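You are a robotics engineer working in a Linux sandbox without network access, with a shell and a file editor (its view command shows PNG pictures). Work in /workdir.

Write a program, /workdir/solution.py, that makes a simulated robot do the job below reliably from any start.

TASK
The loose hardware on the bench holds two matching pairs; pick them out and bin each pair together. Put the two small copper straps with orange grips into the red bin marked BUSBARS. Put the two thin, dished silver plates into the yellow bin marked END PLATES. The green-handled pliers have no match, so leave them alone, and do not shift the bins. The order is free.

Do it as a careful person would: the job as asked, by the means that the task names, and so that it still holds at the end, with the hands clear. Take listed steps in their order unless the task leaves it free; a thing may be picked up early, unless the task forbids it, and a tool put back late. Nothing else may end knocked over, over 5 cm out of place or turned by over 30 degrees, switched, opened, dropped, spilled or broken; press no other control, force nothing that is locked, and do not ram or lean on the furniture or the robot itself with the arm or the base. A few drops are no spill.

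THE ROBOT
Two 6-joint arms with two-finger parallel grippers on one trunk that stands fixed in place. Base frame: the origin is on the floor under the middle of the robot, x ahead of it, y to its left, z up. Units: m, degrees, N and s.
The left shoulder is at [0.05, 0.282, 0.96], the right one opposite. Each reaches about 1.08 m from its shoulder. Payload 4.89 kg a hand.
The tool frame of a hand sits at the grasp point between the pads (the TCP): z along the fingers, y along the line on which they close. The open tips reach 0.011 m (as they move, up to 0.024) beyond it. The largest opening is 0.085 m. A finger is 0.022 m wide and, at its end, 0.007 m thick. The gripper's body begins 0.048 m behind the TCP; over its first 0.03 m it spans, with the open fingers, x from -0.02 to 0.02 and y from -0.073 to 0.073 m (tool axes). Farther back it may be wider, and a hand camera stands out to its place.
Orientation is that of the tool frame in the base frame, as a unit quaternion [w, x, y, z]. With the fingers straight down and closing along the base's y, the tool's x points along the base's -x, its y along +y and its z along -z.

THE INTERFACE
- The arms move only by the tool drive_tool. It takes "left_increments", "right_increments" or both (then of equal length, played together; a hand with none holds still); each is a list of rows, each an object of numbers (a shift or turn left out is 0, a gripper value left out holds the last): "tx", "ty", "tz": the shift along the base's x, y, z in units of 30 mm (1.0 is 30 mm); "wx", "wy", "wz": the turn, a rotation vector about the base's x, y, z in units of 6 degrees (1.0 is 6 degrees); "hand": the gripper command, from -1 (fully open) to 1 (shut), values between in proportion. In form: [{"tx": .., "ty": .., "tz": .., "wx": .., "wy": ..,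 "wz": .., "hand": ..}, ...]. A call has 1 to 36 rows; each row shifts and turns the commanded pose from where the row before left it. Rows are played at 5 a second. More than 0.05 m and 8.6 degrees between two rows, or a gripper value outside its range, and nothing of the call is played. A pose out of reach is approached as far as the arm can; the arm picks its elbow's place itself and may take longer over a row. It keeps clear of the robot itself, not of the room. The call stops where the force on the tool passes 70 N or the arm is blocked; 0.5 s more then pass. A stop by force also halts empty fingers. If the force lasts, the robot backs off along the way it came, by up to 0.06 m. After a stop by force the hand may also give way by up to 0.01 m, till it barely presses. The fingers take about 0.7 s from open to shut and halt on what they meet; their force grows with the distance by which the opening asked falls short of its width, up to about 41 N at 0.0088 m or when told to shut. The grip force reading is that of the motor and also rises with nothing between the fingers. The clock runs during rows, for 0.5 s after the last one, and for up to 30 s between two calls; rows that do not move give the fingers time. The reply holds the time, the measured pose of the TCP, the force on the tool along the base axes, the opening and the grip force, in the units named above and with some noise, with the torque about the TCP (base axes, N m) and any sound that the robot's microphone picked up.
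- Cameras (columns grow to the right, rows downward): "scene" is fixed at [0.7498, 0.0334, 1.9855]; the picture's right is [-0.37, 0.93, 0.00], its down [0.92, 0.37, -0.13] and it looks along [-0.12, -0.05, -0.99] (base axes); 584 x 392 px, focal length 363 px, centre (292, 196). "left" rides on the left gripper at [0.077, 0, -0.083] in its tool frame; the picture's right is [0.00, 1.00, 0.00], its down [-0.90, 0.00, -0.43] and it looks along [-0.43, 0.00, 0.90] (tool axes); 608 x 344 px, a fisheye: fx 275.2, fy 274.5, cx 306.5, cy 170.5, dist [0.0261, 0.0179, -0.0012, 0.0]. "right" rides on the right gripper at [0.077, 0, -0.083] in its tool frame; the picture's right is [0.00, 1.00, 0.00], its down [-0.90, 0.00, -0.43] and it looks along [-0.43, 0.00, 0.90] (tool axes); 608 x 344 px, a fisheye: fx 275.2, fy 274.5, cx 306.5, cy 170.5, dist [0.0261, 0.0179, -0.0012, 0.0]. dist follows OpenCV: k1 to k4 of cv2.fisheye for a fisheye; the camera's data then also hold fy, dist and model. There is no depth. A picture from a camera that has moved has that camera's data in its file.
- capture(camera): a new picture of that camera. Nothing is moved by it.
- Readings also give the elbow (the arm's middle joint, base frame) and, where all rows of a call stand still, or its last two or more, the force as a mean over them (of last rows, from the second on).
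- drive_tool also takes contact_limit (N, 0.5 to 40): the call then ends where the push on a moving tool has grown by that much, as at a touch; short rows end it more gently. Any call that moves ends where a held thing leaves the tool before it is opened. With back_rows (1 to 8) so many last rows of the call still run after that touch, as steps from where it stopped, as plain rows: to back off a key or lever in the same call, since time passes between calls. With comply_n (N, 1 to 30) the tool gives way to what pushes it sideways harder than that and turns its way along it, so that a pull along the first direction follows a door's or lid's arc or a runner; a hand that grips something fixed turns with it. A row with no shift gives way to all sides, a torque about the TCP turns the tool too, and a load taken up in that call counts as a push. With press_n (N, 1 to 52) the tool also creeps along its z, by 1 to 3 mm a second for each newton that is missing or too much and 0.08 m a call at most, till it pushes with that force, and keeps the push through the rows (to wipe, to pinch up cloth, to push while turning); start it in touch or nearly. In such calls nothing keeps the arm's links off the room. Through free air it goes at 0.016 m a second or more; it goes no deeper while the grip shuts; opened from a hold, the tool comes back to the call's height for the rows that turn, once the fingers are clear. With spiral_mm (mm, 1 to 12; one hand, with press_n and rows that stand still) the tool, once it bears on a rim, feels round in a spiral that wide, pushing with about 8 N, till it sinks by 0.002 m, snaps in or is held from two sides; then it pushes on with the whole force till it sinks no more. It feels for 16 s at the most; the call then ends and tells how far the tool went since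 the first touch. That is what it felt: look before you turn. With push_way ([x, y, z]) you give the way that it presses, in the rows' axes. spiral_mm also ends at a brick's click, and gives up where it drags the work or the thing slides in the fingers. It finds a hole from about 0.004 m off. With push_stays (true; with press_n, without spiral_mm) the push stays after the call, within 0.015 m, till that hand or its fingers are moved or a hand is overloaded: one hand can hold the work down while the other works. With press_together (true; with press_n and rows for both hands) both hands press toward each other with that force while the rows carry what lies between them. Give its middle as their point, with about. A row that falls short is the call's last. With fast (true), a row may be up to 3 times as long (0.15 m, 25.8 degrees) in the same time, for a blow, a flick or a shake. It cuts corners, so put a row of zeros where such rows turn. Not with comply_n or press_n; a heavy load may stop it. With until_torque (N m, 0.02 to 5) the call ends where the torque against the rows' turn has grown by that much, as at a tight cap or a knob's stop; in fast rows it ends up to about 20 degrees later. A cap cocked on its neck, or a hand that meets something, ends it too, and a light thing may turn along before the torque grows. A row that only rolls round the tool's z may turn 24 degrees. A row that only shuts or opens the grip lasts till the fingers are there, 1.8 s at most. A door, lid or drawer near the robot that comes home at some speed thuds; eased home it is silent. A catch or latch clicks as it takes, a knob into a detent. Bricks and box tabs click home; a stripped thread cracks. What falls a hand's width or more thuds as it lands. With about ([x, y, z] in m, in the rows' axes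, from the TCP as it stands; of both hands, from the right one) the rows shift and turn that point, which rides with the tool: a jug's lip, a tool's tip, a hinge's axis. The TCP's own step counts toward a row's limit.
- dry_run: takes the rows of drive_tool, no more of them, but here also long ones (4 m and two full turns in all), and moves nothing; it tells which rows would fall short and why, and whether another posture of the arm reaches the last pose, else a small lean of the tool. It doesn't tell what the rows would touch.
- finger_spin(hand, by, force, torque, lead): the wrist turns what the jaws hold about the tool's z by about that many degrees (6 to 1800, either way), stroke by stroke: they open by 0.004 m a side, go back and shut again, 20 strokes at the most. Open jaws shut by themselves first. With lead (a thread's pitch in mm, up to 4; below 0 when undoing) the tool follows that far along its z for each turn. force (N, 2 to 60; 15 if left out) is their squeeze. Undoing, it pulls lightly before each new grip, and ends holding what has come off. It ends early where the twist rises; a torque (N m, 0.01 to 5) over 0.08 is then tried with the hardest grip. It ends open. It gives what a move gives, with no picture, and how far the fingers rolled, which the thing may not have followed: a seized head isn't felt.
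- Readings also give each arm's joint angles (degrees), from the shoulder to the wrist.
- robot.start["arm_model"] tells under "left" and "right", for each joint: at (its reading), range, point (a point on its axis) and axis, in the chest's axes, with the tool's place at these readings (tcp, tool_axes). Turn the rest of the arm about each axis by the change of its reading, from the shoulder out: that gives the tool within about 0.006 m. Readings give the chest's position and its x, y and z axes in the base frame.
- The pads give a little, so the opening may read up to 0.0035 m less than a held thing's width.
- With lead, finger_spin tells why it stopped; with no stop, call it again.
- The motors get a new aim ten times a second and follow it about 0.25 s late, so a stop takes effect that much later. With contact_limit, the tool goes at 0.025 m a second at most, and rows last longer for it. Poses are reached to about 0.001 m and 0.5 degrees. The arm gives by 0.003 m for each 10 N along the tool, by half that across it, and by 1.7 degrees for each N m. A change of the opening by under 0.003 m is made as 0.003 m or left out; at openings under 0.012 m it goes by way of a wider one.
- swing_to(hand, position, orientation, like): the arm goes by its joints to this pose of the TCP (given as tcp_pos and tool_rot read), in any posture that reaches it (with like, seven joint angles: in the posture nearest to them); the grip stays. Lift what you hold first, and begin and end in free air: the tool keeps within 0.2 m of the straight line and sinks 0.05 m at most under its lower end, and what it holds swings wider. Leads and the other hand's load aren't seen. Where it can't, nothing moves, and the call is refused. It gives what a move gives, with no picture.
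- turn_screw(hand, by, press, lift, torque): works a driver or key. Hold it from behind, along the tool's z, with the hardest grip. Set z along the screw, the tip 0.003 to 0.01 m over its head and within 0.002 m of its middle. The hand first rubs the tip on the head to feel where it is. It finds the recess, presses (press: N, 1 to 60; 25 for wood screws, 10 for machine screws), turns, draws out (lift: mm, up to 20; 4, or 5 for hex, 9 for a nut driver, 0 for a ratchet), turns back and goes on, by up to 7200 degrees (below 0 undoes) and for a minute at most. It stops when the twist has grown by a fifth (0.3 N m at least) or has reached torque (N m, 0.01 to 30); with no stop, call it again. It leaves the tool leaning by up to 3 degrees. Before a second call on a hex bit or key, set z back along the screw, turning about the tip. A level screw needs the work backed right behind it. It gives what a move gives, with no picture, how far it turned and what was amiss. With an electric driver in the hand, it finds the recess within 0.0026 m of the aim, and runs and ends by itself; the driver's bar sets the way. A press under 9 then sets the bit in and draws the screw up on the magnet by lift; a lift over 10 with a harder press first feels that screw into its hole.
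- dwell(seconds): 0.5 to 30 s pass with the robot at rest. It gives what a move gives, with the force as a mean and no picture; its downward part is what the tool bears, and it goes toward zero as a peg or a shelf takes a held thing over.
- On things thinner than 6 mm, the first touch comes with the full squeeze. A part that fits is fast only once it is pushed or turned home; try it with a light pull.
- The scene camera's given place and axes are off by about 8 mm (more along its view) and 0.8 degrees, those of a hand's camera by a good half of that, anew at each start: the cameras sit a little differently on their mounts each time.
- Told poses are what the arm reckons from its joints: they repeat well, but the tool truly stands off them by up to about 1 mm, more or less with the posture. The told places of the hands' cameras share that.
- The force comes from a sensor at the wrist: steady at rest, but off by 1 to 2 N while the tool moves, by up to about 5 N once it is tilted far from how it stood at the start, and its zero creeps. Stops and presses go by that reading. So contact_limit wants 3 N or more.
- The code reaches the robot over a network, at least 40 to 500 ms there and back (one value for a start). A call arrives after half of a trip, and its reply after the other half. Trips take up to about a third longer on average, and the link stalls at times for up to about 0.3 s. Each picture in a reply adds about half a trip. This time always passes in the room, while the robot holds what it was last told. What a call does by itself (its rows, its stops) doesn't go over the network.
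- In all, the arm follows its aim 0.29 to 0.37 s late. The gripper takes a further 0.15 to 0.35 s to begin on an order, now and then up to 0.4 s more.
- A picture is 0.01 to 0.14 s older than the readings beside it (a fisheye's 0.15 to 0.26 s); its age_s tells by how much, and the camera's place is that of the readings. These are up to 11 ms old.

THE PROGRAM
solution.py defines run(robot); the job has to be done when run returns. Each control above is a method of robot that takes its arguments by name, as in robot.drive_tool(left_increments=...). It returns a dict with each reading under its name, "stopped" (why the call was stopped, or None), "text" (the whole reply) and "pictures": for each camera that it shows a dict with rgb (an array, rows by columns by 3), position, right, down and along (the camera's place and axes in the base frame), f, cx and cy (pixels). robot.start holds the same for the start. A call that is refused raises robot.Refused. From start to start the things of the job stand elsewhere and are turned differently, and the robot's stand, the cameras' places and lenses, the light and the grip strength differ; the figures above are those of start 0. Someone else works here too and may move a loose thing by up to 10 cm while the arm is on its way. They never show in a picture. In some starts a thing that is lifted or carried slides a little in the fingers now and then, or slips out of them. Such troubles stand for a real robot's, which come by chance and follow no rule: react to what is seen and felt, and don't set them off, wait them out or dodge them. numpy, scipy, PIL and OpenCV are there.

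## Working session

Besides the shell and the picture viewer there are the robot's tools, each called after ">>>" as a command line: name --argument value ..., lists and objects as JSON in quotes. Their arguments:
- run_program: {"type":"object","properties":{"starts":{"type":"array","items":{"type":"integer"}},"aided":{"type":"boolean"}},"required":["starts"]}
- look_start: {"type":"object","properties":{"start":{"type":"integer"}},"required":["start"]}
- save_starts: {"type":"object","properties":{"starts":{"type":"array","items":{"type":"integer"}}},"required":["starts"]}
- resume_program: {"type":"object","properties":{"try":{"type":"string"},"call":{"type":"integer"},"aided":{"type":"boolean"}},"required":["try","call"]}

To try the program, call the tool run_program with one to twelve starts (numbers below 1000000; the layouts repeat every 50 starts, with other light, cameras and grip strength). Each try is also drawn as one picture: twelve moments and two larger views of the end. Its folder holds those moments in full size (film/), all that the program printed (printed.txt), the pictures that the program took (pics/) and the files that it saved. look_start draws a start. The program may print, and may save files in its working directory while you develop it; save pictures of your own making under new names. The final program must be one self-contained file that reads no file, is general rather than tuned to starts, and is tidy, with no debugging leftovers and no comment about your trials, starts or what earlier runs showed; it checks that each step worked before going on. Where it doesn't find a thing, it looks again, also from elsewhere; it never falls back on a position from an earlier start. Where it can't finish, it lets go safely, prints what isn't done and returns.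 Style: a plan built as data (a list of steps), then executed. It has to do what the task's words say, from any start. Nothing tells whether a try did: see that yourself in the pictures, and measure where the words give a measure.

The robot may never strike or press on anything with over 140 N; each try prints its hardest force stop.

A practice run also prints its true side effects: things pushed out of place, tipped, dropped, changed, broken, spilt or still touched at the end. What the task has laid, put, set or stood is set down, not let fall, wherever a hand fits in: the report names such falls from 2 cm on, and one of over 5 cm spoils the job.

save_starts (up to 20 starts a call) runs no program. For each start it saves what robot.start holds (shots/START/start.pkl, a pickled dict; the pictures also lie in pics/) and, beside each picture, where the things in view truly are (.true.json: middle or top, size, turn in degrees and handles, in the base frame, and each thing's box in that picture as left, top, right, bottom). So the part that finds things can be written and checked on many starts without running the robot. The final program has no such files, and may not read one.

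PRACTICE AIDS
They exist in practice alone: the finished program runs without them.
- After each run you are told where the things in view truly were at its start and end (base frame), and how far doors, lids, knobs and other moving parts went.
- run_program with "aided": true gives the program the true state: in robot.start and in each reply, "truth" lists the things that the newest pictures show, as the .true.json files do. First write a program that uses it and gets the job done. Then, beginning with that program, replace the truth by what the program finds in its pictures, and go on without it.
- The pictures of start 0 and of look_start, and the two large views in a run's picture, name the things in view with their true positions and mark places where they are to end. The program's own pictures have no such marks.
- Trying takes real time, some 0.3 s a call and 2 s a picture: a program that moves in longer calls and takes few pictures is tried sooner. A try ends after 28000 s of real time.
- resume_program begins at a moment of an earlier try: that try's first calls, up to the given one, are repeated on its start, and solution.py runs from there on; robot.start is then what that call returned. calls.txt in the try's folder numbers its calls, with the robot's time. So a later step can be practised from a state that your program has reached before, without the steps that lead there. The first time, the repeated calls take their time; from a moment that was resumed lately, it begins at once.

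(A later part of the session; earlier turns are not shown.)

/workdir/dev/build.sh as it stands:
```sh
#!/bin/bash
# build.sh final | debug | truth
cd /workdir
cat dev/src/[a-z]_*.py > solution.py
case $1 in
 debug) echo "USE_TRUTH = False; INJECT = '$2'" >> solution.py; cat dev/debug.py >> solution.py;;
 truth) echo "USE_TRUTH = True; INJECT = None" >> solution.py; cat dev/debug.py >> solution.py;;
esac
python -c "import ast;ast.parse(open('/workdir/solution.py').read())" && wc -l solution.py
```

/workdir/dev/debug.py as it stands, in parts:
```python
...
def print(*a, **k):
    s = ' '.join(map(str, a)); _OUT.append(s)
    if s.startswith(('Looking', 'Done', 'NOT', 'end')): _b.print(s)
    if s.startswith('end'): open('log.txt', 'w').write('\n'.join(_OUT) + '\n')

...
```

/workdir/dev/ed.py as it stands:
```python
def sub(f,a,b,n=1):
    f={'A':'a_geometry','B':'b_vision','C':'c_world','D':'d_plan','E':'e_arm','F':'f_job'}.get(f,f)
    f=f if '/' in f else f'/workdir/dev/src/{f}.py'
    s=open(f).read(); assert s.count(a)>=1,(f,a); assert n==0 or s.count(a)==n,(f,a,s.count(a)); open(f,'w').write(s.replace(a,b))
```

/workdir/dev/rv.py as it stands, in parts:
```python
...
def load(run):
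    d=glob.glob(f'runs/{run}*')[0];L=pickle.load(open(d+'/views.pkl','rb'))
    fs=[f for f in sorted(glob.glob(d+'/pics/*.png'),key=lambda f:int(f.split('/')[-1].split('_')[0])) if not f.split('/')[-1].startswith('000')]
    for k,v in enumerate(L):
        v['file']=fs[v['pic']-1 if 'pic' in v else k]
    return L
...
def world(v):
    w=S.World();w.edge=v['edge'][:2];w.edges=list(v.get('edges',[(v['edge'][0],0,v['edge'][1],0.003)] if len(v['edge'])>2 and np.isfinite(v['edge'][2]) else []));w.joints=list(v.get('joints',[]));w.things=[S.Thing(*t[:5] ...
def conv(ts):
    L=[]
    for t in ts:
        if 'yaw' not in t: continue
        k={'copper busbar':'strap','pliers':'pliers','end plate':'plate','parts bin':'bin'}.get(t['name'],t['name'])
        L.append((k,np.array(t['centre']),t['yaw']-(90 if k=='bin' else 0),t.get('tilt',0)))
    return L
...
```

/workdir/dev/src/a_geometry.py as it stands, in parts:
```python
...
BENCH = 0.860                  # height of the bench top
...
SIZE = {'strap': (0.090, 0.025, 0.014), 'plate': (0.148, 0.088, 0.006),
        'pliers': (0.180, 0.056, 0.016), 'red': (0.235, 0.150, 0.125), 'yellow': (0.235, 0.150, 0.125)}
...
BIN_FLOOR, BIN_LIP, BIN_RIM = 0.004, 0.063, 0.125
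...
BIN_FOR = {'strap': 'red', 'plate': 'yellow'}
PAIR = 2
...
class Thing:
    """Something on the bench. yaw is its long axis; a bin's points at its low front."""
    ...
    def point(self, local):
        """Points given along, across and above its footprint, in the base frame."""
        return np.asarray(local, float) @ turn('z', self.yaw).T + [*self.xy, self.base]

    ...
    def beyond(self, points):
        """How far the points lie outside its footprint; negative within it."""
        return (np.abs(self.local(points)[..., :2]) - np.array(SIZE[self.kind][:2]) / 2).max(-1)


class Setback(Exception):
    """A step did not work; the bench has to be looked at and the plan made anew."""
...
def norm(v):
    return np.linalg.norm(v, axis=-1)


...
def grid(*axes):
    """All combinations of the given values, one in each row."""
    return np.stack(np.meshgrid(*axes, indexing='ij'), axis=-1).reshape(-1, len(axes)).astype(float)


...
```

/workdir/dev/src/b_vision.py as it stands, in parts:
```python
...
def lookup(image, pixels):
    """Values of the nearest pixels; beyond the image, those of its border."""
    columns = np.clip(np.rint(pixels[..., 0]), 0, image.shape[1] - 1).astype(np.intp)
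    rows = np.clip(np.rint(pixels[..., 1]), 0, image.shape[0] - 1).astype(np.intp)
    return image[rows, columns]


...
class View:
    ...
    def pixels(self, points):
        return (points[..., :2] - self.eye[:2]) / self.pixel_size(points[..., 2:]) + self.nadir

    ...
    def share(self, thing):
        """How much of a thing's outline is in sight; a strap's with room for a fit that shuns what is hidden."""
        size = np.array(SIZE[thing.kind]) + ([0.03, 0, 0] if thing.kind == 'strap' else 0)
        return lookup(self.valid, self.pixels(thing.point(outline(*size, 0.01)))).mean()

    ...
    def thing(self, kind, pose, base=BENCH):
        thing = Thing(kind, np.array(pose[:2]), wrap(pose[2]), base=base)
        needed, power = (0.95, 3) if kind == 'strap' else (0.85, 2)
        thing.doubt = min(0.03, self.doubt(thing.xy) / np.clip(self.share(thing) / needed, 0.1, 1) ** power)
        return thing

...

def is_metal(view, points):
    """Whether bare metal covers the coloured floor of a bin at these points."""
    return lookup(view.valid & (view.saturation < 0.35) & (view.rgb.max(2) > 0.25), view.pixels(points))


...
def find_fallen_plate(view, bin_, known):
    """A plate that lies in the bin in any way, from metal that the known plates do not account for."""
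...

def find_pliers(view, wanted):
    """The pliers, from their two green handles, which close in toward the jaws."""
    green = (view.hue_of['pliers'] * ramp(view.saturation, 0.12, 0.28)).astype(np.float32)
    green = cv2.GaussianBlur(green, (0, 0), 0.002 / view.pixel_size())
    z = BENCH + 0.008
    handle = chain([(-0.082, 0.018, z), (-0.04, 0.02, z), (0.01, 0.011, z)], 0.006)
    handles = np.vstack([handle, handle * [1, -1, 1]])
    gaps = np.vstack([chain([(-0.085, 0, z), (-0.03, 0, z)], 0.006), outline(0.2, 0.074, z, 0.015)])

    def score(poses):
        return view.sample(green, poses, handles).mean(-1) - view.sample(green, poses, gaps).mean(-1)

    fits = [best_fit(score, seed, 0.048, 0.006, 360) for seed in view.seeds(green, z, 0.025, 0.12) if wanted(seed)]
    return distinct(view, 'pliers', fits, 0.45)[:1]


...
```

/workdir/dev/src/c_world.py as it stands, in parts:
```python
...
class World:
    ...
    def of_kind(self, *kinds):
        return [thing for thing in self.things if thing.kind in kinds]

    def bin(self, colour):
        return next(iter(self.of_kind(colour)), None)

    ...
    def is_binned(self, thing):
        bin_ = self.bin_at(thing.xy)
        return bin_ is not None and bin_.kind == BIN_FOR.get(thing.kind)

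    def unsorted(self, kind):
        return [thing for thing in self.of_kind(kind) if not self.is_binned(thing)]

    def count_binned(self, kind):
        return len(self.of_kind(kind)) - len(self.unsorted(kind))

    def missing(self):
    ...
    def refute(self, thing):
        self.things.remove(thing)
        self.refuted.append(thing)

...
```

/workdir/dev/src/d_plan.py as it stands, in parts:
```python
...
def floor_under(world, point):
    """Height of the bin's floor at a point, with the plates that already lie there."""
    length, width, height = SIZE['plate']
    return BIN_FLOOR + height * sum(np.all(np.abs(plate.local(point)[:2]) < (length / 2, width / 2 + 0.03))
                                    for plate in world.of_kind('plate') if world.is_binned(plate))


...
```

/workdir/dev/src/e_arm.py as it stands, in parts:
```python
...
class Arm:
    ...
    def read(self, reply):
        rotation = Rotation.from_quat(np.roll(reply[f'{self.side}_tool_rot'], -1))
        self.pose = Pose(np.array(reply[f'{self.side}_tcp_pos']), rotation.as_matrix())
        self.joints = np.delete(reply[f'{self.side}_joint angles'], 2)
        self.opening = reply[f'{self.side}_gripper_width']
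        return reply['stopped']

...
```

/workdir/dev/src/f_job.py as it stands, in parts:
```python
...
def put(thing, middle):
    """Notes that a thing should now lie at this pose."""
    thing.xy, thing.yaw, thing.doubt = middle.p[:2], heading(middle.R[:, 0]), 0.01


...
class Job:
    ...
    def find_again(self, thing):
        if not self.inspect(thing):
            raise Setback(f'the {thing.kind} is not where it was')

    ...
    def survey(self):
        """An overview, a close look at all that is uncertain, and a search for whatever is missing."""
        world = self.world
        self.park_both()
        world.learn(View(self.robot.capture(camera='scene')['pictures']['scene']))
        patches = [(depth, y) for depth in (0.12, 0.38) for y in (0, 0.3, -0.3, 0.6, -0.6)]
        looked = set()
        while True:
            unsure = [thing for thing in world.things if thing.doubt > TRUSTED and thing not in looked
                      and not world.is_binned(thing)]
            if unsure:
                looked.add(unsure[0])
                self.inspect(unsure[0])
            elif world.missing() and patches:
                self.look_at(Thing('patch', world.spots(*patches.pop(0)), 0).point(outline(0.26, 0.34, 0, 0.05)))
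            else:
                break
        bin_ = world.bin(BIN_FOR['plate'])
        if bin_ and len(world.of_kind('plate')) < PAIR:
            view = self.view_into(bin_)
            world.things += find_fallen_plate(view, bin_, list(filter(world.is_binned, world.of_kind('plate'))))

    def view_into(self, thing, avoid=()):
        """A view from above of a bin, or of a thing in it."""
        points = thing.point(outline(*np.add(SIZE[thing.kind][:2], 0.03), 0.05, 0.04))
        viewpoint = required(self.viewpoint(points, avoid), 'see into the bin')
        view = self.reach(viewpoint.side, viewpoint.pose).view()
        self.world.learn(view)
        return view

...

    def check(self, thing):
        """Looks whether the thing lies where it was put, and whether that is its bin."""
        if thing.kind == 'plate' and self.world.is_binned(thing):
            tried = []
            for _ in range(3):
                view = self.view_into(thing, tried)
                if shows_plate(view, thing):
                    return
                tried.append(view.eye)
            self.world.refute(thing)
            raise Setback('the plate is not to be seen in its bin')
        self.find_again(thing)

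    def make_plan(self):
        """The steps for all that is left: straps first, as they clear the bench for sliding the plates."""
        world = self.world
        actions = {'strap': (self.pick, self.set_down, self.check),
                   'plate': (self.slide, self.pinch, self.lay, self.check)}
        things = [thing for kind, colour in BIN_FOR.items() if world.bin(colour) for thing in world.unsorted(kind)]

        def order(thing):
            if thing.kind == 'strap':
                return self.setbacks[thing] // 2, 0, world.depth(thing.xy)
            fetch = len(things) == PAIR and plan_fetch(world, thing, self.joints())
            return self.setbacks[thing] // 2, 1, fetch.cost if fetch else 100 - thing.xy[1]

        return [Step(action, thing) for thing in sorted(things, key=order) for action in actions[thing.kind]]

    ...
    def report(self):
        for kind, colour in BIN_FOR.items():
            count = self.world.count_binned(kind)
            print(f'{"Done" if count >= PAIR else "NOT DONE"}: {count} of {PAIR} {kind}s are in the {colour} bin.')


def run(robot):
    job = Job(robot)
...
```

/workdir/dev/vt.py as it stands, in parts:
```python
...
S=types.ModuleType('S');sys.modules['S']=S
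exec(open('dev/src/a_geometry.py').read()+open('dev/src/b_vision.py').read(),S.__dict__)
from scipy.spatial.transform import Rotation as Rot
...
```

```bash
cd /workdir; cat > /tmp/e1.py <<'EOF'
from ed import sub
import re
s=open('dev/src/b_vision.py').read()
a=s.index('def is_metal'); b=s.index('def find_pliers')
s=s[:a]+'''def has_colour(view, kind, points):
    """Whether a strap's orange or a plate's bare metal covers the floor of its bin at these points."""
    if kind == 'strap':
        layer = view.hue_of['strap'] & (view.chroma > 0.2)
    else:
        layer = view.valid & (view.saturation < 0.35) & (view.rgb.max(2) > 0.25)
    return lookup(layer, view.pixels(points))


def lies_in_bin(view, thing):
    """Whether the thing's colour is at the place in its bin where it was put."""
    length, width, height = SIZE[thing.kind]
    points = grid(np.linspace(-0.34, 0.34, 8) * length, np.linspace(-0.34, 0.34, 6) * width, [height / 2])
    return has_colour(view, thing.kind, thing.point(points)).mean() > 0.5


def find_fallen(view, kind, bin_, known):
    """A thing that lies in its bin in any way, from its colour where the known ones are not."""
    spacing = 0.004
    floor = bin_.point(grid(np.arange(-0.1, 0.101, spacing), np.arange(-0.06, 0.061, spacing), [0.012]))
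    spare = np.all([has_colour(view, kind, floor)] + [thing.beyond(floor) > 0.008 for thing in known], 0)
    if spare.sum() * spacing ** 2 < 0.25 * SIZE[kind][0] * SIZE[kind][1]:
        return []
    return [Thing(kind, floor[spare].mean(0)[:2], bin_.yaw, 0.02, BENCH + BIN_FLOOR)]


'''+s[b:]
open('dev/src/b_vision.py','w').write(s)
sub('C', """    def count_binned(self, kind):
        return len(self.of_kind(kind)) - len(self.unsorted(kind))
""", """    def binned(self, kind):
        return [thing for thing in self.of_kind(kind) if self.is_binned(thing)]
""")
sub('D', "for plate in world.of_kind('plate') if world.is_binned(plate))", "for plate in world.binned('plate'))")
sub('F', """        bin_ = world.bin(BIN_FOR['plate'])
        if bin_ and len(world.of_kind('plate')) < PAIR:
            view = self.view_into(bin_)
            world.things += find_fallen_plate(view, bin_, list(filter(world.is_binned, world.of_kind('plate'))))
""", """        for kind, colour in BIN_FOR.items():
            if world.bin(colour) and len(world.of_kind(kind)) < PAIR:
                view = self.view_into(world.bin(colour))
                if len(world.of_kind(kind)) < PAIR:
                    world.things += find_fallen(view, kind, world.bin(colour), world.binned(kind))
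""")
s=open('dev/src/f_job.py').read()
a=s.index('    def check(self, thing)'); b=s.index('    def make_plan')
s=s[:a]+'''    def check(self, thing):
        """Looks whether the thing lies where it was put: in its bin, or on the bench for the other arm."""
        if not self.world.is_binned(thing):
            return self.find_again(thing)
        tried = []
        for _ in range(3):
            view = self.view_into(thing, tried)
            if lies_in_bin(view, thing):
                return
            tried.append(view.eye)
        self.world.refute(thing)
        raise Setback(f'the {thing.kind} is not to be seen in its bin')

'''+s[b:]
open('dev/src/f_job.py','w').write(s)
sub('F', """            count = self.world.count_binned(kind)
            print(f'{"Done" if count >= PAIR else "NOT DONE"}: {count} of {PAIR} {kind}s are in the {colour} bin.')
""", """            count = min(PAIR, len(self.world.binned(kind)))
            verdict = 'Done' if count == PAIR and not self.world.unsorted(kind) else 'NOT DONE'
            print(f'{verdict}: {count} of {PAIR} {kind}s were seen in the {colour} bin.')
""")
EOF
PYTHONPATH=dev python /tmp/e1.py; dev/build.sh final; python dev/unused.py; sed -n 14,70p dev/rv.py
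```

```text
1948 solution.py
unused ['run']
attrs []
undefined set()
    p=dict(v['picture']);p['rgb']=cv2.imread(v['file'])[...,::-1].copy()
    return S.View(p,v['mount'],v['hidden'])
def world(v):
    w=S.World();w.edge=v['edge'][:2];w.edges=list(v.get('edges',[(v['edge'][0],0,v['edge'][1],0.003)] if len(v['edge'])>2 and np.isfinite(v['edge'][2]) else []));w.joints=list(v.get('joints',[]));w.things=[S.Thing(*t[:5]) for t in v['things']];w.joint=v.get('joint');w.joint=w.joint[0] if isinstance(w.joint,tuple) else w.joint;return w
def conv(ts):
    L=[]
    for t in ts:
        if 'yaw' not in t: continue
        k={'copper busbar':'strap','pliers':'pliers','end plate':'plate','parts bin':'bin'}.get(t['name'],t['name'])
        L.append((k,np.array(t['centre']),t['yaw']-(90 if k=='bin' else 0),t.get('tilt',0)))
    return L
def draw(v,things,col=(255,0,0),im=None):
    if im is None: im=np.clip(v.rgb*200*(0.4+0.6*v.valid[...,None]),0,255).astype(np.uint8)
    for t in things:
        l,w,h=S.SIZE[t.kind]
        polys=[S.outline(l,w,h,1)] if t.kind not in('red','yellow') else S.bin_faces()
        for P in polys: cv2.polylines(im,[np.rint(v.pixels(t.point(P))*16).astype(np.int32)],True,col,1,cv2.LINE_AA,4)
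    return im
def errs(found,T):
    out=[]
    for t in found:
        c=[x for x in T if x[0]==(t.kind if t.kind not in('red','yellow') else 'bin')]
        c=min(c,key=lambda x:S.norm(x[1][:2]-t.xy),default=None)
        if c is not None and S.norm(c[1][:2]-t.xy)<0.08:
            e=(t.xy-c[1][:2])*1000
            out.append('%s(e%.0f,%.0f,%.0f d%.1f)'%(t.kind,*e,S.wrap(t.yaw-c[2],180 if t.kind in S.BIN_FOR else 360),t.doubt*1000))
        else: out.append('%s(%.3f,%.3f,%.0f FALSE d%.1f)'%(t.kind,*t.xy,t.yaw,t.doubt*1000))
    return ' '.join(out)
def detect(v):
    V=view(v);w=world(v);found=[];m=w.merge
    def spy(view,F,within): found.extend(S.replace(f) for f in F);return m(view,F,within)
    w.merge=spy;t0=time.time();w.learn(V);return V,w,found,time.time()-t0
def job(a):
    k,v=a;V,w,found,dt=detect(v)
    return '%2d [%d] %s %s h%.2f e%.3f/%.3f %s t%.1f'%(k,v['call'],v['stage'],v['cam'],V.eye[2]-S.BENCH,*w.edge[:2],errs(found,conv(v['truth'])),dt)
def sheet(ims,cols=3,size=520):
    ims=[cv2.resize(i,(size,size),interpolation=cv2.INTER_AREA) for i in ims]
    while len(ims)%cols: ims.append(ims[0]*0)
    cv2.imwrite('dev/z.png',np.vstack([np.hstack(ims[i:i+cols]) for i in range(0,len(ims),cols)])[...,::-1])
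if __name__=='__main__':
    L=load(sys.argv[1])
    if len(sys.argv)>2 and ':' not in sys.argv[2]:
        ims=[]
        for k in map(int,sys.argv[2].split(',')):
            V,w,found,dt=detect(L[k]);im=draw(V,found)
            im=draw(V,[S.Thing(t[0],t[1][:2],t[2]) for t in conv(L[k]['truth']) if t[0] in('plate','strap')],(0,160,0),im)
            cv2.putText(im,str(k),(10,40),0,1.2,(0,255,255),2);ims.append(im);print(job((k,L[k])),getattr(V,'fits',None))
        sheet(ims,min(3,len(ims)),520 if len(ims)>2 else 780)
    else:
        from multiprocessing import Pool
        sl=slice(*[int(x) if x else None for x in sys.argv[2].split(':')]) if len(sys.argv)>2 else slice(None)
        with Pool(2) as p:
            for r in p.imap(job,list(enumerate(L))[sl]): print(r)
```

```bash
cd /workdir; export OMP_NUM_THREADS=1; cat > dev/t9.py <<'EOF'
import sys; sys.path.insert(0,'dev')
from rv import *
from S import *
def job(d):
  L=load(d.split('/')[1]);o=[]
  for k,v in enumerate(L):
    if v['stage'] not in('check','inspect') or v['cam']=='scene' or v['load']: continue
    w=world(v);T=conv(v['truth'])
    for kind,col in BIN_FOR.items():
        b=w.bin(col)
        if not b or not k: continue
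        eye=np.array(v['picture']['position'])
        if norm(eye[:2]-b.xy)>0.2: continue
        V=view(v)
        if V.share(b)<0.8: continue
        th=[Thing(kind,t[1][:2],t[2],0.003,BENCH+BIN_FLOOR) for t in T if t[0]==kind and b.beyond(t[1])<0]
        floor=b.point(grid(np.arange(-0.1,0.101,.004),np.arange(-0.06,0.061,.004),[0.012]))
        def sp(known): return np.all([has_colour(V,kind,floor)]+[t.beyond(floor)>0.008 for t in known],0).sum()*.004**2/SIZE[kind][0]/SIZE[kind][1]
        def li(t):
            l,wd,h=SIZE[kind];return has_colour(V,kind,t.point(grid(np.linspace(-.34,.34,8)*l,np.linspace(-.34,.34,6)*wd,[h/2]))).mean()
        o.append((kind,d[5:],k,len(th),sp(th),[li(t) for t in th],[sp([u for u in th if u is not t]) for t in th]))
  return o
from multiprocessing import Pool
with Pool(2) as P: R=sum(P.map(job,[d for d in sorted(glob.glob('runs/'+sys.argv[1])) if glob.glob(d+'/views.pkl')]),[])
for kind in BIN_FOR:
    r=[x for x in R if x[0]==kind];print(kind,len(r))
    for name,vals in [('spare',[(x[4],x[1],x[2],x[3]) for x in r]),('lies',[(-y,x[1],x[2]) for x in r for y in x[5]]),('found',[(-y,x[1],x[2],x[3]) for x in r for y in x[6]])]:
        a=np.abs([v[0] for v in vals]);print(name,np.percentile(a,[0,5,25,50,75,95,100]),[(round(float(v[0]),2),*v[1:]) for v in sorted(vals)[::-1][:5]])
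EOF
python dev/t9.py '03[01235]*'
```

```text
strap 83
spare [0.    0.    0.    0.    0.    0.    0.043] [(0.04, '032_start61', 29, 2), (0.0, '035_start28', 7, 1), (0.0, '035_start28', 1, 0), (0.0, '033_start68', 1, 0), (0.0, '033_start67', 21, 2)]
lies [0.    0.704 0.812 0.917 0.979 1.    1.   ] [(-0.0, '033_start64', 21), (-0.58, '031_start17', 12), (-0.62, '031_start56', 11), (-0.65, '031_start56', 11), (-0.69, '031_start53', 9)]
found [0.    0.496 0.761 0.875 0.939 1.014 1.045] [(-0.0, '033_start64', 21, 2), (-0.33, '031_start50', 13, 2), (-0.38, '030_start13', 12, 2), (-0.43, '031_start18', 12, 2), (-0.49, '031_start50', 13, 2)]
plate 76
spare [0.    0.    0.    0.    0.001 0.052 0.093] [(0.09, '030_start13', 2, 0), (0.09, '033_start64', 2, 0), (0.08, '032_start59', 28, 1), (0.06, '032_start61', 43, 2), (0.05, '033_start64', 34, 1)]
lies [0.292 0.562 0.646 0.75  0.828 0.896 0.917] [(-0.29, '032_start59', 28), (-0.54, '031_start57', 30), (-0.54, '031_start19', 50), (-0.56, '032_start61', 43), (-0.56, '031_start53', 25)]
found [0.    0.    0.    0.028 0.635 0.802 0.851] [(-0.0, '035_start28', 41, 2), (-0.0, '035_start28', 41, 2), (-0.0, '033_start68', 54, 2), (-0.0, '033_start68', 54, 2), (-0.0, '031_start57', 50, 2)]
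```

```bash
cd /workdir; PYTHONPATH=dev python -c "
from ed import sub
sub('B','thing.point(points)).mean() > 0.5','thing.point(points)).mean() > 0.35')"; dev/build.sh debug
```

```text
2099 solution.py
```

>>> run_program --starts '[30,31,32,33,34,35,36,37,38,39]' --aided true

```text
start 30: the program ran to its end; ended at 685 s after 303 calls; force stops 0; side effects: none; picture: runs/036_start30/film.png
truly, at the start (base frame, m): copper busbar middle [0.631, 0.457, 0.867], turned 127.0 degrees; parts bin middle [0.839, 0.225, 0.922], turned -1.0 degrees; copper busbar middle [0.612, 0.008, 0.867], turned 178.0 degrees; end plate middle [0.633, 0.182, 0.863], turned -169.0 degrees; parts bin middle [0.877, -0.09, 0.922], turned -34.0 degrees; end plate middle [0.636, -0.164, 0.863], turned -148.0 degrees
truly, at the end (base frame, m): copper busbar middle [0.825, 0.174, 0.871], turned 179.0 degrees; parts bin middle [0.839, 0.225, 0.922], turned -1.0 degrees; copper busbar middle [0.825, 0.222, 0.871], turned -179.0 degrees; parts bin middle [0.877, -0.09, 0.922], turned -34.0 degrees; end plate middle [0.898, -0.06, 0.873], turned -124.0 degrees
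truly, parts that move: tester power switch turns from 0 (shut) to 90 (open) degrees: 0 at the start, 0 to 0 on the way, 0 at the end; tester probe lid turns from 0 (shut) to 108 (open) degrees: 108 at the start, 108 to 108 on the way, 108 at the end; tester mode dial turns from 0 (shut) to 100 (open) degrees: 0 at the start, 0 to 0 on the way, 0 at the end; tester start button slides from 0 (shut) to 5 (open) mm: -0 at the start, -0 to -0 on the way, -0 at the end; reader trigger button slides from 0 (shut) to 5 (open) mm: -0 at the start, -0 to -0 on the way, -0 at the end; press screw handwheel turns from 0 (shut) to 1800 (open) degrees: 0 at the start, 0 to 0 on the way, 0 at the end; press jaw slides from 0 (shut) to 20 (open) mm: 0 at the start, 0 to 0 on the way, 0 at the end
Done: 2 of 2 straps were seen in the red bin.
Done: 2 of 2 plates were seen in the yellow bin.
end t=684 calls 303 pics 45 cpu 99

start 31: the program ran to its end; ended at 778 s after 336 calls; force stops 0; side effects: none; picture: runs/036_start31/film.png
truly, at the start (base frame, m): copper busbar middle [0.52, 0.134, 0.867], turned -101.0 degrees; parts bin middle [0.827, -0.117, 0.922], turned -72.0 degrees; copper busbar middle [0.563, -0.24, 0.867], turned -10.0 degrees; end plate middle [0.587, -0.018, 0.863], turned 44.0 degrees; parts bin middle [0.82, -0.313, 0.922], turned -90.0 degrees; end plate middle [0.587, -0.382, 0.863], turned -26.0 degrees; pliers middle [0.621, 0.249, 0.868], turned 0.0 degrees
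truly, at the end (base frame, m): copper busbar middle [0.809, -0.14, 0.871], turned -72.0 degrees; parts bin middle [0.827, -0.117, 0.922], turned -72.0 degrees; copper busbar middle [0.874, -0.122, 0.871], turned -34.0 degrees; end plate middle [0.857, -0.318, 0.867], turned 0.0 degrees; parts bin middle [0.82, -0.313, 0.922], turned -90.0 degrees; end plate middle [0.857, -0.316, 0.873], turned 0.0 degrees
truly, parts that move: tester mode dial turns from 0 (shut) to 100 (open) degrees: 0 at the start, 0 to 0 on the way, 0 at the end; tester start button slides from 0 (shut) to 5 (open) mm: -0 at the start, -0 to -0 on the way, -0 at the end; tester power switch turns from 0 (shut) to 90 (open) degrees: 0 at the start, 0 to 0 on the way, 0 at the end; press screw handwheel turns from 0 (shut) to 1800 (open) degrees: 0 at the start, 0 to 0 on the way, 0 at the end; tester probe lid turns from 0 (shut) to 108 (open) degrees: 108 at the start, 108 to 108 on the way, 108 at the end; reader trigger button slides from 0 (shut) to 5 (open) mm: -0 at the start, -0 to -0 on the way, -0 at the end; press jaw slides from 0 (shut) to 20 (open) mm: 0 at the start, 0 to 0 on the way, 0 at the end
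Looking again: the strap slipped out of the fingers.
Done: 2 of 2 straps were seen in the red bin.
Done: 2 of 2 plates were seen in the yellow bin.
end t=777 calls 336 pics 50 cpu 117

start 32: the program ran to its end; ended at 627 s after 321 calls; force stops 0; side effects: none; picture: runs/036_start32/film.png
truly, at the start (base frame, m): copper busbar middle [0.639, 0.2, 0.867], turned 36.0 degrees; parts bin middle [0.766, 0.024, 0.922], turned 172.0 degrees; copper busbar middle [0.564, -0.168, 0.867], turned -165.0 degrees; end plate middle [0.55, 0.094, 0.863], turned 9.0 degrees; parts bin middle [0.82, -0.263, 0.922], turned -90.0 degrees; end plate middle [0.675, -0.545, 0.863], turned 158.0 degrees
truly, at the end (base frame, m): copper busbar middle [0.728, 0.058, 0.871], turned 82.0 degrees; parts bin middle [0.766, 0.024, 0.922], turned 172.0 degrees; copper busbar middle [0.809, 0.021, 0.871], turned -98.0 degrees; end plate middle [0.857, -0.262, 0.867], turned 0.0 degrees; parts bin middle [0.821, -0.263, 0.922], turned -90.0 degrees; end plate middle [0.858, -0.258, 0.873], turned 180.0 degrees
truly, parts that move: tester mode dial turns from 0 (shut) to 100 (open) degrees: 0 at the start, 0 to 0 on the way, 0 at the end; tester power switch turns from 0 (shut) to 90 (open) degrees: 0 at the start, 0 to 0 on the way, 0 at the end; press screw handwheel turns from 0 (shut) to 1800 (open) degrees: 0 at the start, 0 to 0 on the way, 0 at the end; tester start button slides from 0 (shut) to 5 (open) mm: -0 at the start, -0 to -0 on the way, -0 at the end; press jaw slides from 0 (shut) to 20 (open) mm: 0 at the start, 0 to 0 on the way, 0 at the end; bench scale tare button slides from 0 (shut) to 2 (open) mm: -0 at the start, -0 to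 -0 on the way, -0 at the end; tester probe lid turns from 0 (shut) to 108 (open) degrees: 108 at the start, 108 to 108 on the way, 108 at the end; reader trigger button slides from 0 (shut) to 5 (open) mm: -0 at the start, -0 to -0 on the way, -0 at the end
Done: 2 of 2 straps were seen in the red bin.
Done: 2 of 2 plates were seen in the yellow bin.
end t=627 calls 321 pics 50 cpu 103

start 33: the program ran to its end; ended at 750 s after 319 calls; force stops 0; side effects: none; picture: runs/036_start33/film.png
truly, at the start (base frame, m): copper busbar middle [0.664, 0.411, 0.867], turned -8.0 degrees; parts bin middle [0.869, 0.057, 0.922], turned 109.0 degrees; copper busbar middle [0.65, -0.156, 0.867], turned -16.0 degrees; end plate middle [0.598, 0.033, 0.863], turned -53.0 degrees; parts bin middle [0.87, -0.264, 0.922], turned -90.0 degrees; end plate middle [0.719, -0.552, 0.863], turned -34.0 degrees; pliers middle [0.671, 0.298, 0.868], turned 0.0 degrees
truly, at the end (base frame, m): copper busbar middle [0.892, 0.076, 0.871], turned 179.0 degrees; parts bin middle [0.869, 0.057, 0.922], turned 109.0 degrees; copper busbar middle [0.89, 0.017, 0.871], turned 18.0 degrees; end plate middle [0.908, -0.27, 0.867], turned 0.0 degrees; parts bin middle [0.871, -0.264, 0.922], turned -90.0 degrees; end plate middle [0.908, -0.261, 0.873], turned 0.0 degrees
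truly, parts that move: tester power switch turns from 0 (shut) to 90 (open) degrees: 0 at the start, 0 to 0 on the way, 0 at the end; tester mode dial turns from 0 (shut) to 100 (open) degrees: 0 at the start, 0 to 0 on the way, 0 at the end; tester start button slides from 0 (shut) to 5 (open) mm: -0 at the start, -0 to -0 on the way, -0 at the end; press screw handwheel turns from 0 (shut) to 1800 (open) degrees: 0 at the start, 0 to 0 on the way, 0 at the end; press jaw slides from 0 (shut) to 20 (open) mm: 0 at the start, 0 to 0 on the way, 0 at the end; reader trigger button slides from 0 (shut) to 5 (open) mm: -0 at the start, -0 to -0 on the way, -0 at the end; bench scale tare button slides from 0 (shut) to 2 (open) mm: -0 at the start, -0 to -0 on the way, -0 at the end; tester probe lid turns from 0 (shut) to 108 (open) degrees: 108 at the start, 108 to 108 on the way, 108 at the end
Done: 2 of 2 straps were seen in the red bin.
Done: 2 of 2 plates were seen in the yellow bin.
end t=749 calls 319 pics 47 cpu 114

start 34: the program ran to its end; ended at 679 s after 316 calls; force stops 0; side effects: none; picture: runs/036_start34/film.png
truly, at the start (base frame, m): copper busbar middle [0.645, 0.463, 0.867], turned -151.0 degrees; parts bin middle [0.916, 0.078, 0.922], turned -6.0 degrees; copper busbar middle [0.735, -0.041, 0.867], turned -161.0 degrees; end plate middle [0.706, 0.215, 0.863], turned -15.0 degrees; parts bin middle [0.884, -0.205, 0.922], turned 91.0 degrees; end plate middle [0.745, -0.503, 0.863], turned -29.0 degrees
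truly, at the end (base frame, m): copper busbar middle [0.926, 0.077, 0.871], turned -46.0 degrees; parts bin middle [0.916, 0.078, 0.922], turned -6.0 degrees; copper busbar middle [0.928, 0.025, 0.871], turned -45.0 degrees; parts bin middle [0.887, -0.205, 0.922], turned 91.0 degrees; end plate middle [0.924, -0.2, 0.873], turned 1.0 degrees
truly, parts that move: tester power switch turns from 0 (shut) to 90 (open) degrees: 0 at the start, 0 to 0 on the way, 0 at the end; tester mode dial turns from 0 (shut) to 100 (open) degrees: 0 at the start, 0 to 0 on the way, 0 at the end; tester start button slides from 0 (shut) to 5 (open) mm: -0 at the start, -0 to -0 on the way, -0 at the end; tester probe lid turns from 0 (shut) to 108 (open) degrees: 108 at the start, 108 to 108 on the way, 108 at the end; press screw handwheel turns from 0 (shut) to 1800 (open) degrees: 0 at the start, 0 to 0 on the way, 0 at the end; press jaw slides from 0 (shut) to 20 (open) mm: 0 at the start, 0 to 0 on the way, 0 at the end; bench scale tare button slides from 0 (shut) to 2 (open) mm: -0 at the start, -0 to -0 on the way, -0 at the end; reader trigger button slides from 0 (shut) to 5 (open) mm: -0 at the start, -0 to -0 on the way, -0 at the end
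Done: 2 of 2 straps were seen in the red bin.
Done: 2 of 2 plates were seen in the yellow bin.
end t=679 calls 316 pics 47 cpu 118

start 35: the program ran to its end; ended at 559 s after 264 calls; force stops 0; side effects: none; picture: runs/036_start35/film.png
truly, at the start (base frame, m): copper busbar middle [0.642, 0.339, 0.867], turned -50.0 degrees; parts bin middle [0.87, 0.194, 0.922], turned -90.0 degrees; copper busbar middle [0.675, -0.101, 0.867], turned -118.0 degrees; end plate middle [0.612, 0.09, 0.863], turned -46.0 degrees; parts bin middle [0.925, -0.027, 0.922], turned -174.0 degrees; end plate middle [0.778, -0.315, 0.863], turned 71.0 degrees
truly, at the end (base frame, m): copper busbar middle [0.844, 0.21, 0.871], turned -90.0 degrees; parts bin middle [0.87, 0.194, 0.922], turned -90.0 degrees; copper busbar middle [0.895, 0.208, 0.871], turned -90.0 degrees; end plate middle [0.927, -0.062, 0.867], turned -84.0 degrees; parts bin middle [0.925, -0.027, 0.922], turned -174.0 degrees; end plate middle [0.932, -0.062, 0.873], turned 96.0 degrees
truly, parts that move: tester probe lid turns from 0 (shut) to 108 (open) degrees: 108 at the start, 108 to 108 on the way, 108 at the end; tester power switch turns from 0 (shut) to 90 (open) degrees: 0 at the start, 0 to 0 on the way, 0 at the end; press screw handwheel turns from 0 (shut) to 1800 (open) degrees: 0 at the start, 0 to 0 on the way, 0 at the end; tester start button slides from 0 (shut) to 5 (open) mm: -0 at the start, -0 to -0 on the way, -0 at the end; tester mode dial turns from 0 (shut) to 100 (open) degrees: 0 at the start, 0 to 0 on the way, 0 at the end; reader trigger button slides from 0 (shut) to 5 (open) mm: -0 at the start, -0 to -0 on the way, -0 at the end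; press jaw slides from 0 (shut) to 20 (open) mm: 0 at the start, 0 to 0 on the way, 0 at the end
Done: 2 of 2 straps were seen in the red bin.
Done: 2 of 2 plates were seen in the yellow bin.
end t=559 calls 264 pics 41 cpu 66

start 36: the program ran to its end; ended at 638 s after 292 calls; force stops 0; side effects: none; picture: runs/036_start36/film.png
truly, at the start (base frame, m): copper busbar middle [0.644, 0.379, 0.867], turned -119.0 degrees; parts bin middle [0.864, 0.142, 0.922], turned -18.0 degrees; copper busbar middle [0.574, 0.033, 0.867], turned -124.0 degrees; end plate middle [0.605, 0.261, 0.863], turned -168.0 degrees; parts bin middle [0.885, -0.14, 0.922], turned 92.0 degrees; end plate middle [0.75, -0.33, 0.863], turned 130.0 degrees
truly, at the end (base frame, m): copper busbar middle [0.894, 0.183, 0.871], turned -159.0 degrees; parts bin middle [0.864, 0.142, 0.922], turned -18.0 degrees; copper busbar middle [0.864, 0.111, 0.871], turned -159.0 degrees; end plate middle [0.926, -0.141, 0.867], turned -178.0 degrees; parts bin middle [0.889, -0.14, 0.922], turned 92.0 degrees; end plate middle [0.926, -0.14, 0.873], turned -178.0 degrees
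truly, parts that move: tester power switch turns from 0 (shut) to 90 (open) degrees: 0 at the start, 0 to 0 on the way, 0 at the end; tester probe lid turns from 0 (shut) to 108 (open) degrees: 108 at the start, 108 to 108 on the way, 108 at the end; tester mode dial turns from 0 (shut) to 100 (open) degrees: 0 at the start, 0 to 0 on the way, 0 at the end; tester start button slides from 0 (shut) to 5 (open) mm: -0 at the start, -0 to -0 on the way, -0 at the end; press screw handwheel turns from 0 (shut) to 1800 (open) degrees: 0 at the start, 0 to 0 on the way, 0 at the end; press jaw slides from 0 (shut) to 20 (open) mm: 0 at the start, 0 to 0 on the way, 0 at the end; reader trigger button slides from 0 (shut) to 5 (open) mm: -0 at the start, -0 to -0 on the way, -0 at the end
Done: 2 of 2 straps were seen in the red bin.
Done: 2 of 2 plates were seen in the yellow bin.
end t=637 calls 292 pics 42 cpu 99

start 37: the program ran to its end; ended at 805 s after 371 calls; force stops 0; side effects: none; picture: runs/036_start37/film.png
truly, at the start (base frame, m): copper busbar middle [0.634, 0.05, 0.867], turned 34.0 degrees; parts bin middle [0.829, 0.037, 0.922], turned -171.0 degrees; copper busbar middle [0.624, -0.263, 0.867], turned -31.0 degrees; end plate middle [0.606, -0.1, 0.863], turned -46.0 degrees; parts bin middle [0.87, -0.297, 0.922], turned -90.0 degrees; end plate middle [0.771, -0.491, 0.863], turned -172.0 degrees
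truly, at the end (base frame, m): copper busbar middle [0.819, 0.01, 0.871], turned 10.0 degrees; parts bin middle [0.829, 0.037, 0.922], turned -171.0 degrees; copper busbar middle [0.823, 0.062, 0.871], turned 9.0 degrees; end plate middle [0.908, -0.297, 0.867], turned 0.0 degrees; parts bin middle [0.871, -0.297, 0.922], turned -90.0 degrees; end plate middle [0.908, -0.291, 0.873], turned 180.0 degrees
truly, parts that move: tester mode dial turns from 0 (shut) to 100 (open) degrees: 0 at the start, 0 to 0 on the way, 0 at the end; press screw handwheel turns from 0 (shut) to 1800 (open) degrees: 0 at the start, 0 to 0 on the way, 0 at the end; press jaw slides from 0 (shut) to 20 (open) mm: 0 at the start, 0 to 0 on the way, 0 at the end; bench scale tare button slides from 0 (shut) to 2 (open) mm: -0 at the start, -0 to -0 on the way, -0 at the end; tester power switch turns from 0 (shut) to 90 (open) degrees: 0 at the start, 0 to 0 on the way, 0 at the end; tester start button slides from 0 (shut) to 5 (open) mm: -0 at the start, -0 to -0 on the way, -0 at the end; tester probe lid turns from 0 (shut) to 108 (open) degrees: 108 at the start, 108 to 108 on the way, 108 at the end; reader trigger button slides from 0 (shut) to 5 (open) mm: -0 at the start, -0 to -0 on the way, -0 at the end
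Looking again: the strap slipped out of the fingers.
Done: 2 of 2 straps were seen in the red bin.
Done: 2 of 2 plates were seen in the yellow bin.
end t=805 calls 371 pics 58 cpu 126

start 38: the program ran to its end; ended at 603 s after 304 calls; force stops 0; side effects: none; picture: runs/036_start38/film.png
truly, at the start (base frame, m): copper busbar middle [0.727, 0.269, 0.867], turned 166.0 degrees; parts bin middle [0.92, 0.13, 0.922], turned 154.0 degrees; copper busbar middle [0.801, -0.096, 0.867], turned -14.0 degrees; end plate middle [0.712, 0.041, 0.863], turned 94.0 degrees; parts bin middle [0.92, -0.23, 0.922], turned -90.0 degrees; end plate middle [0.719, -0.281, 0.863], turned 114.0 degrees
truly, at the end (base frame, m): copper busbar middle [0.969, 0.137, 0.871], turned 64.0 degrees; parts bin middle [0.92, 0.13, 0.922], turned 154.0 degrees; copper busbar middle [0.941, 0.148, 0.881], turned 110.0 degrees; end plate middle [0.957, -0.231, 0.867], turned 0.0 degrees; parts bin middle [0.92, -0.23, 0.922], turned -90.0 degrees; end plate middle [0.957, -0.229, 0.873], turned -180.0 degrees
truly, parts that move: tester power switch turns from 0 (shut) to 90 (open) degrees: 0 at the start, 0 to 0 on the way, 0 at the end; tester mode dial turns from 0 (shut) to 100 (open) degrees: 0 at the start, 0 to 0 on the way, 0 at the end; tester probe lid turns from 0 (shut) to 108 (open) degrees: 108 at the start, 108 to 108 on the way, 108 at the end; press screw handwheel turns from 0 (shut) to 1800 (open) degrees: 0 at the start, 0 to 0 on the way, 0 at the end; tester start button slides from 0 (shut) to 5 (open) mm: -0 at the start, -0 to -0 on the way, -0 at the end; reader trigger button slides from 0 (shut) to 5 (open) mm: -0 at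 the start, -0 to -0 on the way, -0 at the end; press jaw slides from 0 (shut) to 20 (open) mm: 0 at the start, 0 to 0 on the way, 0 at the end
Looking again: the fingers closed to 0 mm, not on the plate.
Done: 2 of 2 straps were seen in the red bin.
Done: 2 of 2 plates were seen in the yellow bin.
end t=603 calls 304 pics 50 cpu 101

start 39: the program ran to its end; ended at 550 s after 275 calls; force stops 0; side effects: none; picture: runs/036_start39/film.png
truly, at the start (base frame, m): copper busbar middle [0.735, 0.348, 0.867], turned -11.0 degrees; parts bin middle [0.878, 0.187, 0.922], turned -105.0 degrees; copper busbar middle [0.603, -0.152, 0.867], turned 23.0 degrees; end plate middle [0.654, 0.232, 0.863], turned 170.0 degrees; parts bin middle [0.854, -0.128, 0.922], turned -94.0 degrees; end plate middle [0.611, -0.29, 0.863], turned -136.0 degrees
truly, at the end (base frame, m): copper busbar middle [0.928, 0.188, 0.871], turned -145.0 degrees; parts bin middle [0.878, 0.187, 0.922], turned -105.0 degrees; copper busbar middle [0.855, 0.209, 0.871], turned 74.0 degrees; end plate middle [0.892, -0.129, 0.867], turned 176.0 degrees; parts bin middle [0.855, -0.128, 0.922], turned -94.0 degrees; end plate middle [0.892, -0.126, 0.873], turned 176.0 degrees
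truly, parts that move: tester probe lid turns from 0 (shut) to 108 (open) degrees: 108 at the start, 108 to 108 on the way, 108 at the end; tester power switch turns from 0 (shut) to 90 (open) degrees: 0 at the start, 0 to 0 on the way, 0 at the end; tester mode dial turns from 0 (shut) to 100 (open) degrees: 0 at the start, 0 to 0 on the way, 0 at the end; tester start button slides from 0 (shut) to 5 (open) mm: -0 at the start, -0 to -0 on the way, -0 at the end; press screw handwheel turns from 0 (shut) to 1800 (open) degrees: 0 at the start, 0 to 0 on the way, 0 at the end; reader trigger button slides from 0 (shut) to 5 (open) mm: -0 at the start, -0 to -0 on the way, -0 at the end; press jaw slides from 0 (shut) to 20 (open) mm: 0 at the start, 0 to 0 on the way, 0 at the end
Done: 2 of 2 straps were seen in the red bin.
Done: 2 of 2 plates were seen in the yellow bin.
end t=550 calls 275 pics 39 cpu 94
```

```bash
cd /workdir; grep -B22 -A14 "closed to" runs/036_start38/log.txt | cut -c1-220
```

```text
    [176] look right h0.32 e0.592/0.000 j-0.072 yellow(0.918,-0.231,-179 e-2,-1,1 d3.0) plate(0.719,-0.283,114 e-0,-2,0 d5.2) cpu0.4
[176] t=352 slide plate [ 0.717 -0.283] 114
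    plan_pinch None cpu0.1
    plan_slide right cost 3.46 len 0.36 to [ 0.622 -0.15 ] turn 50 cpu1.1
    [181] look right h0.42 e0.592/0.000 j-0.072 plate(0.718,-0.282,114 e-1,-1,0 d3.6) cpu0.8
    [186] look right h0.23 e0.592/0.000 j-0.072 plate(0.718,-0.281,114 e-1,0,0 d2.5) cpu0.5
    [190] look right h0.12 e0.592/0.000 j-0.072 plate(0.719,-0.281,115 e-0,0,1 d3.1) cpu0.2
      [191] stop: stopped in row 11 (right hand): TOUCH
    [191] touch 0.1 mm
    [194] look right h0.11 e0.592/0.000 j-0.072 plate(0.729,-0.362,122 e-0,1,0 d3.1) cpu0.3
    [197] look right h0.11 e0.592/0.000 j-0.072 plate(0.708,-0.331,136 e-0,1,1 d3.1) cpu0.3
    [200] look right h0.11 e0.592/0.000 j-0.072 plate(0.674,-0.254,150 e-1,1,-0 d3.1) cpu0.2
    [203] look right h0.11 e0.592/0.000 j-0.072 plate(0.644,-0.185,162 e-1,1,0 d3.1) cpu0.3
    [206] look right h0.11 e0.592/0.000 j-0.072 plate(0.627,-0.150,162 e-1,2,0 d3.3) cpu0.2
    [209] look right h0.11 e0.592/0.000 j-0.072 plate(0.627,-0.151,162 e-1,1,0 d3.1) cpu0.2
    [214] look right h0.23 e0.592/0.000 j-0.072 plate(0.627,-0.152,162 e-1,-0,-0 d2.5) cpu0.3
    plan_pinch right cost 2.22 psi -18 from [-0.039  0.013  0.   ] grip [ 0.    -0.     0.075] cpu0.3
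    plan_slide right cost 2.14 len 0.06 to [ 0.622 -0.15 ] turn 3 cpu1.1
[214] t=419 pinch plate [ 0.627 -0.152] 162
    plan_pinch right cost 2.22 psi -18 from [-0.039  0.013  0.   ] grip [ 0.    -0.     0.075] cpu0.6
    [220] look right h0.13 e0.592/0.000 j-0.072 plate(0.629,-0.154,161 e1,-2,-1 d3.9) cpu0.3
    [225] take opening 0.0448
Looking again: the fingers closed to 0 mm, not on the plate.
[227] t=457 survey 
    [232] look scene h1.09 e0.592/0.000 j-0.072 (7 things) cpu2.4
[232] t=467 inspect plate [ 0.627 -0.152] 162
    [237] look right h0.24 e0.592/0.000 j-0.072 plate(0.670,-0.187,162 e-1,-1,0 d2.5) cpu0.4
[237] t=477 slide plate [ 0.67  -0.187] 162
    plan_pinch None cpu0.1
    plan_slide right cost 1.79 len 0.06 to [ 0.622 -0.15 ] turn 2 cpu1.2
    [242] look right h0.34 e0.591/-0.001 j-0.072 yellow(0.920,-0.230,180 e-0,0,-0 d8.0) plate(0.670,-0.187,162 e-1,-1,0 d3.1) cpu0.6
    [247] look right h0.23 e0.591/-0.002 j-0.072 plate(0.671,-0.187,162 e-0,-1,0 d2.5) cpu0.5
    [251] look right h0.12 e0.591/-0.002 j-0.072 plate(0.671,-0.185,162 e0,1,0 d3.0) cpu0.2
      [252] stop: stopped in row 10 (right hand): TOUCH
    [252] touch 0.0 mm
    [255] look right h0.11 e0.591/-0.002 j-0.072 plate(0.628,-0.152,165 e-0,0,0 d3.1) cpu0.3
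      [256] stop: stopped in row 1 (right hand): the held thing left the tool
```

```bash
cd /workdir; cat > dev/st.py <<'EOF'
import re,glob,sys,numpy as np
R={}
for f in sorted(glob.glob('runs/03*/log.txt')):
    k=-1
    for l in open(f):
        if ' look ' not in l: continue
        k+=1
        if 'scene' in l: continue
        for m in re.finditer(r'(\w+)\([-\d.]+,[-\d.]+,-?\d+ e(-?\d+),(-?\d+),(-?\d+) d([\d.]+)\)',l):
            e=np.hypot(float(m[2]),float(m[3]));d=float(m[5])
            if d<5.5: R.setdefault(m[1],[]).append((round(float(e)),int(m[4]),d,f[5:-8],k))
for k,v in R.items():
    e=np.array([x[0] for x in v]);print(k,len(v),np.percentile(e,[50,90,97,99,100]),sorted(v)[::-1][:8])
EOF
python dev/st.py
```

```text
red 223 [ 3.    5.    6.34  8.78 14.  ] [(14, 0, 4.9, '031_start53', 2), (11, -1, 4.8, '031_start52', 47), (9, -2, 5.4, '031_start54', 12), (8, -1, 4.8, '031_start52', 29), (7, 0, 4.0, '032_start63', 74), (7, 0, 4.0, '032_start63', 60), (7, -1, 4.0, '036_start33', 1), (6, 0, 3.9, '031_start56', 1)]
strap 590 [ 2.    6.    8.   14.22 20.  ] [(20, 32, 5.1, '032_start60', 31), (18, 1, 3.8, '030_start8', 27), (18, -7, 3.8, '032_start58', 14), (18, -17, 5.0, '032_start62', 56), (17, 0, 5.1, '032_start62', 31), (16, -2, 4.8, '032_start62', 73), (14, -1, 4.4, '032_start62', 1), (14, -6, 3.1, '030_start13', 11)]
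plate 1245 [ 1.  4.  5.  6. 13.] [(13, -4, 5.3, '031_start55', 37), (11, 0, 5.1, '035_start28', 25), (11, 0, 5.0, '035_start28', 24), (9, 0, 2.9, '032_start58', 34), (9, -1, 3.9, '032_start63', 52), (9, -1, 3.1, '033_start68', 4), (8, 0, 4.1, '031_start51', 1), (8, -1, 2.4, '036_start36', 4)]
yellow 214 [ 3.    5.7   7.    9.74 11.  ] [(11, 0, 4.7, '032_start63', 74), (11, 0, 4.7, '032_start63', 60), (10, 0, 4.7, '032_start63', 38), (8, -1, 4.9, '036_start37', 1), (7, 0, 5.2, '036_start30', 1), (7, 0, 5.0, '033_start65', 1), (7, 0, 4.3, '032_start60', 65), (7, 0, 3.7, '031_start53', 50)]
pliers 199 [ 8.   12.2  40.   47.48 73.  ] [(73, 171, 4.8, '036_start33', 10), (71, -171, 3.6, '031_start54', 3), (47, -6, 4.5, '030_start8', 19), (45, 8, 3.4, '036_start36', 2), (45, -4, 2.8, '030_start13', 9), (40, 10, 4.2, '031_start52', 22), (40, 1, 2.8, '030_start8', 22), (35, -1, 3.0, '032_start63', 12)]
```

```bash
cd /workdir; cat dev/crop.py | head -30; OMP_NUM_THREADS=1 python dev/crop.py 036_start33:10 031_start54:3 030_start8:19 036_start36:2 030_start13:9 031_start52:22
```

```text
"""python dev/crop.py run:k ... : crops about the true plates"""
import sys; sys.path.insert(0,'dev')
from rv import *
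ims=[];cache={}
for a in sys.argv[1:]:
    n,k=a.split(':');L=cache.setdefault(n,None) or load(n);cache[n]=L;v=L[int(k)]
    V,w,found,dt=detect(v)
    T=[S.Thing('plate',t[1][:2],t[2]) for t in conv(v['truth']) if t[0]=='plate' and not w.bin_at(t[1][:2])]
    t=max(T,key=lambda t:V.share(t)-S.norm(t.xy-V.eye[:2]))
    c=V.pixels(t.point([0,0,0]));r=0.115/V.pixel_size();sc=200/r
    im=np.clip(V.rgb*200*(0.4+0.6*V.valid[...,None]),0,255).astype(np.uint8)
    M=np.array([[sc,0,200-sc*c[0]],[0,sc,200-sc*c[1]]]);im=cv2.warpAffine(im,M,(400,400),flags=cv2.INTER_CUBIC)
    for th,col in [(t,(0,200,0))]+[(f,(255,0,0)) for f in found if f.kind=='plate']:
        for p in V.pixels(th.point(S.outline(0.148,0.088,0.004,1))): cv2.circle(im,tuple(np.rint(M@[*p,1]).astype(int)),2,col,-1)
    cv2.putText(im,a,(5,18),0,0.55,(0,255,255),2);ims.append(im)
sheet(ims,4,400)
```

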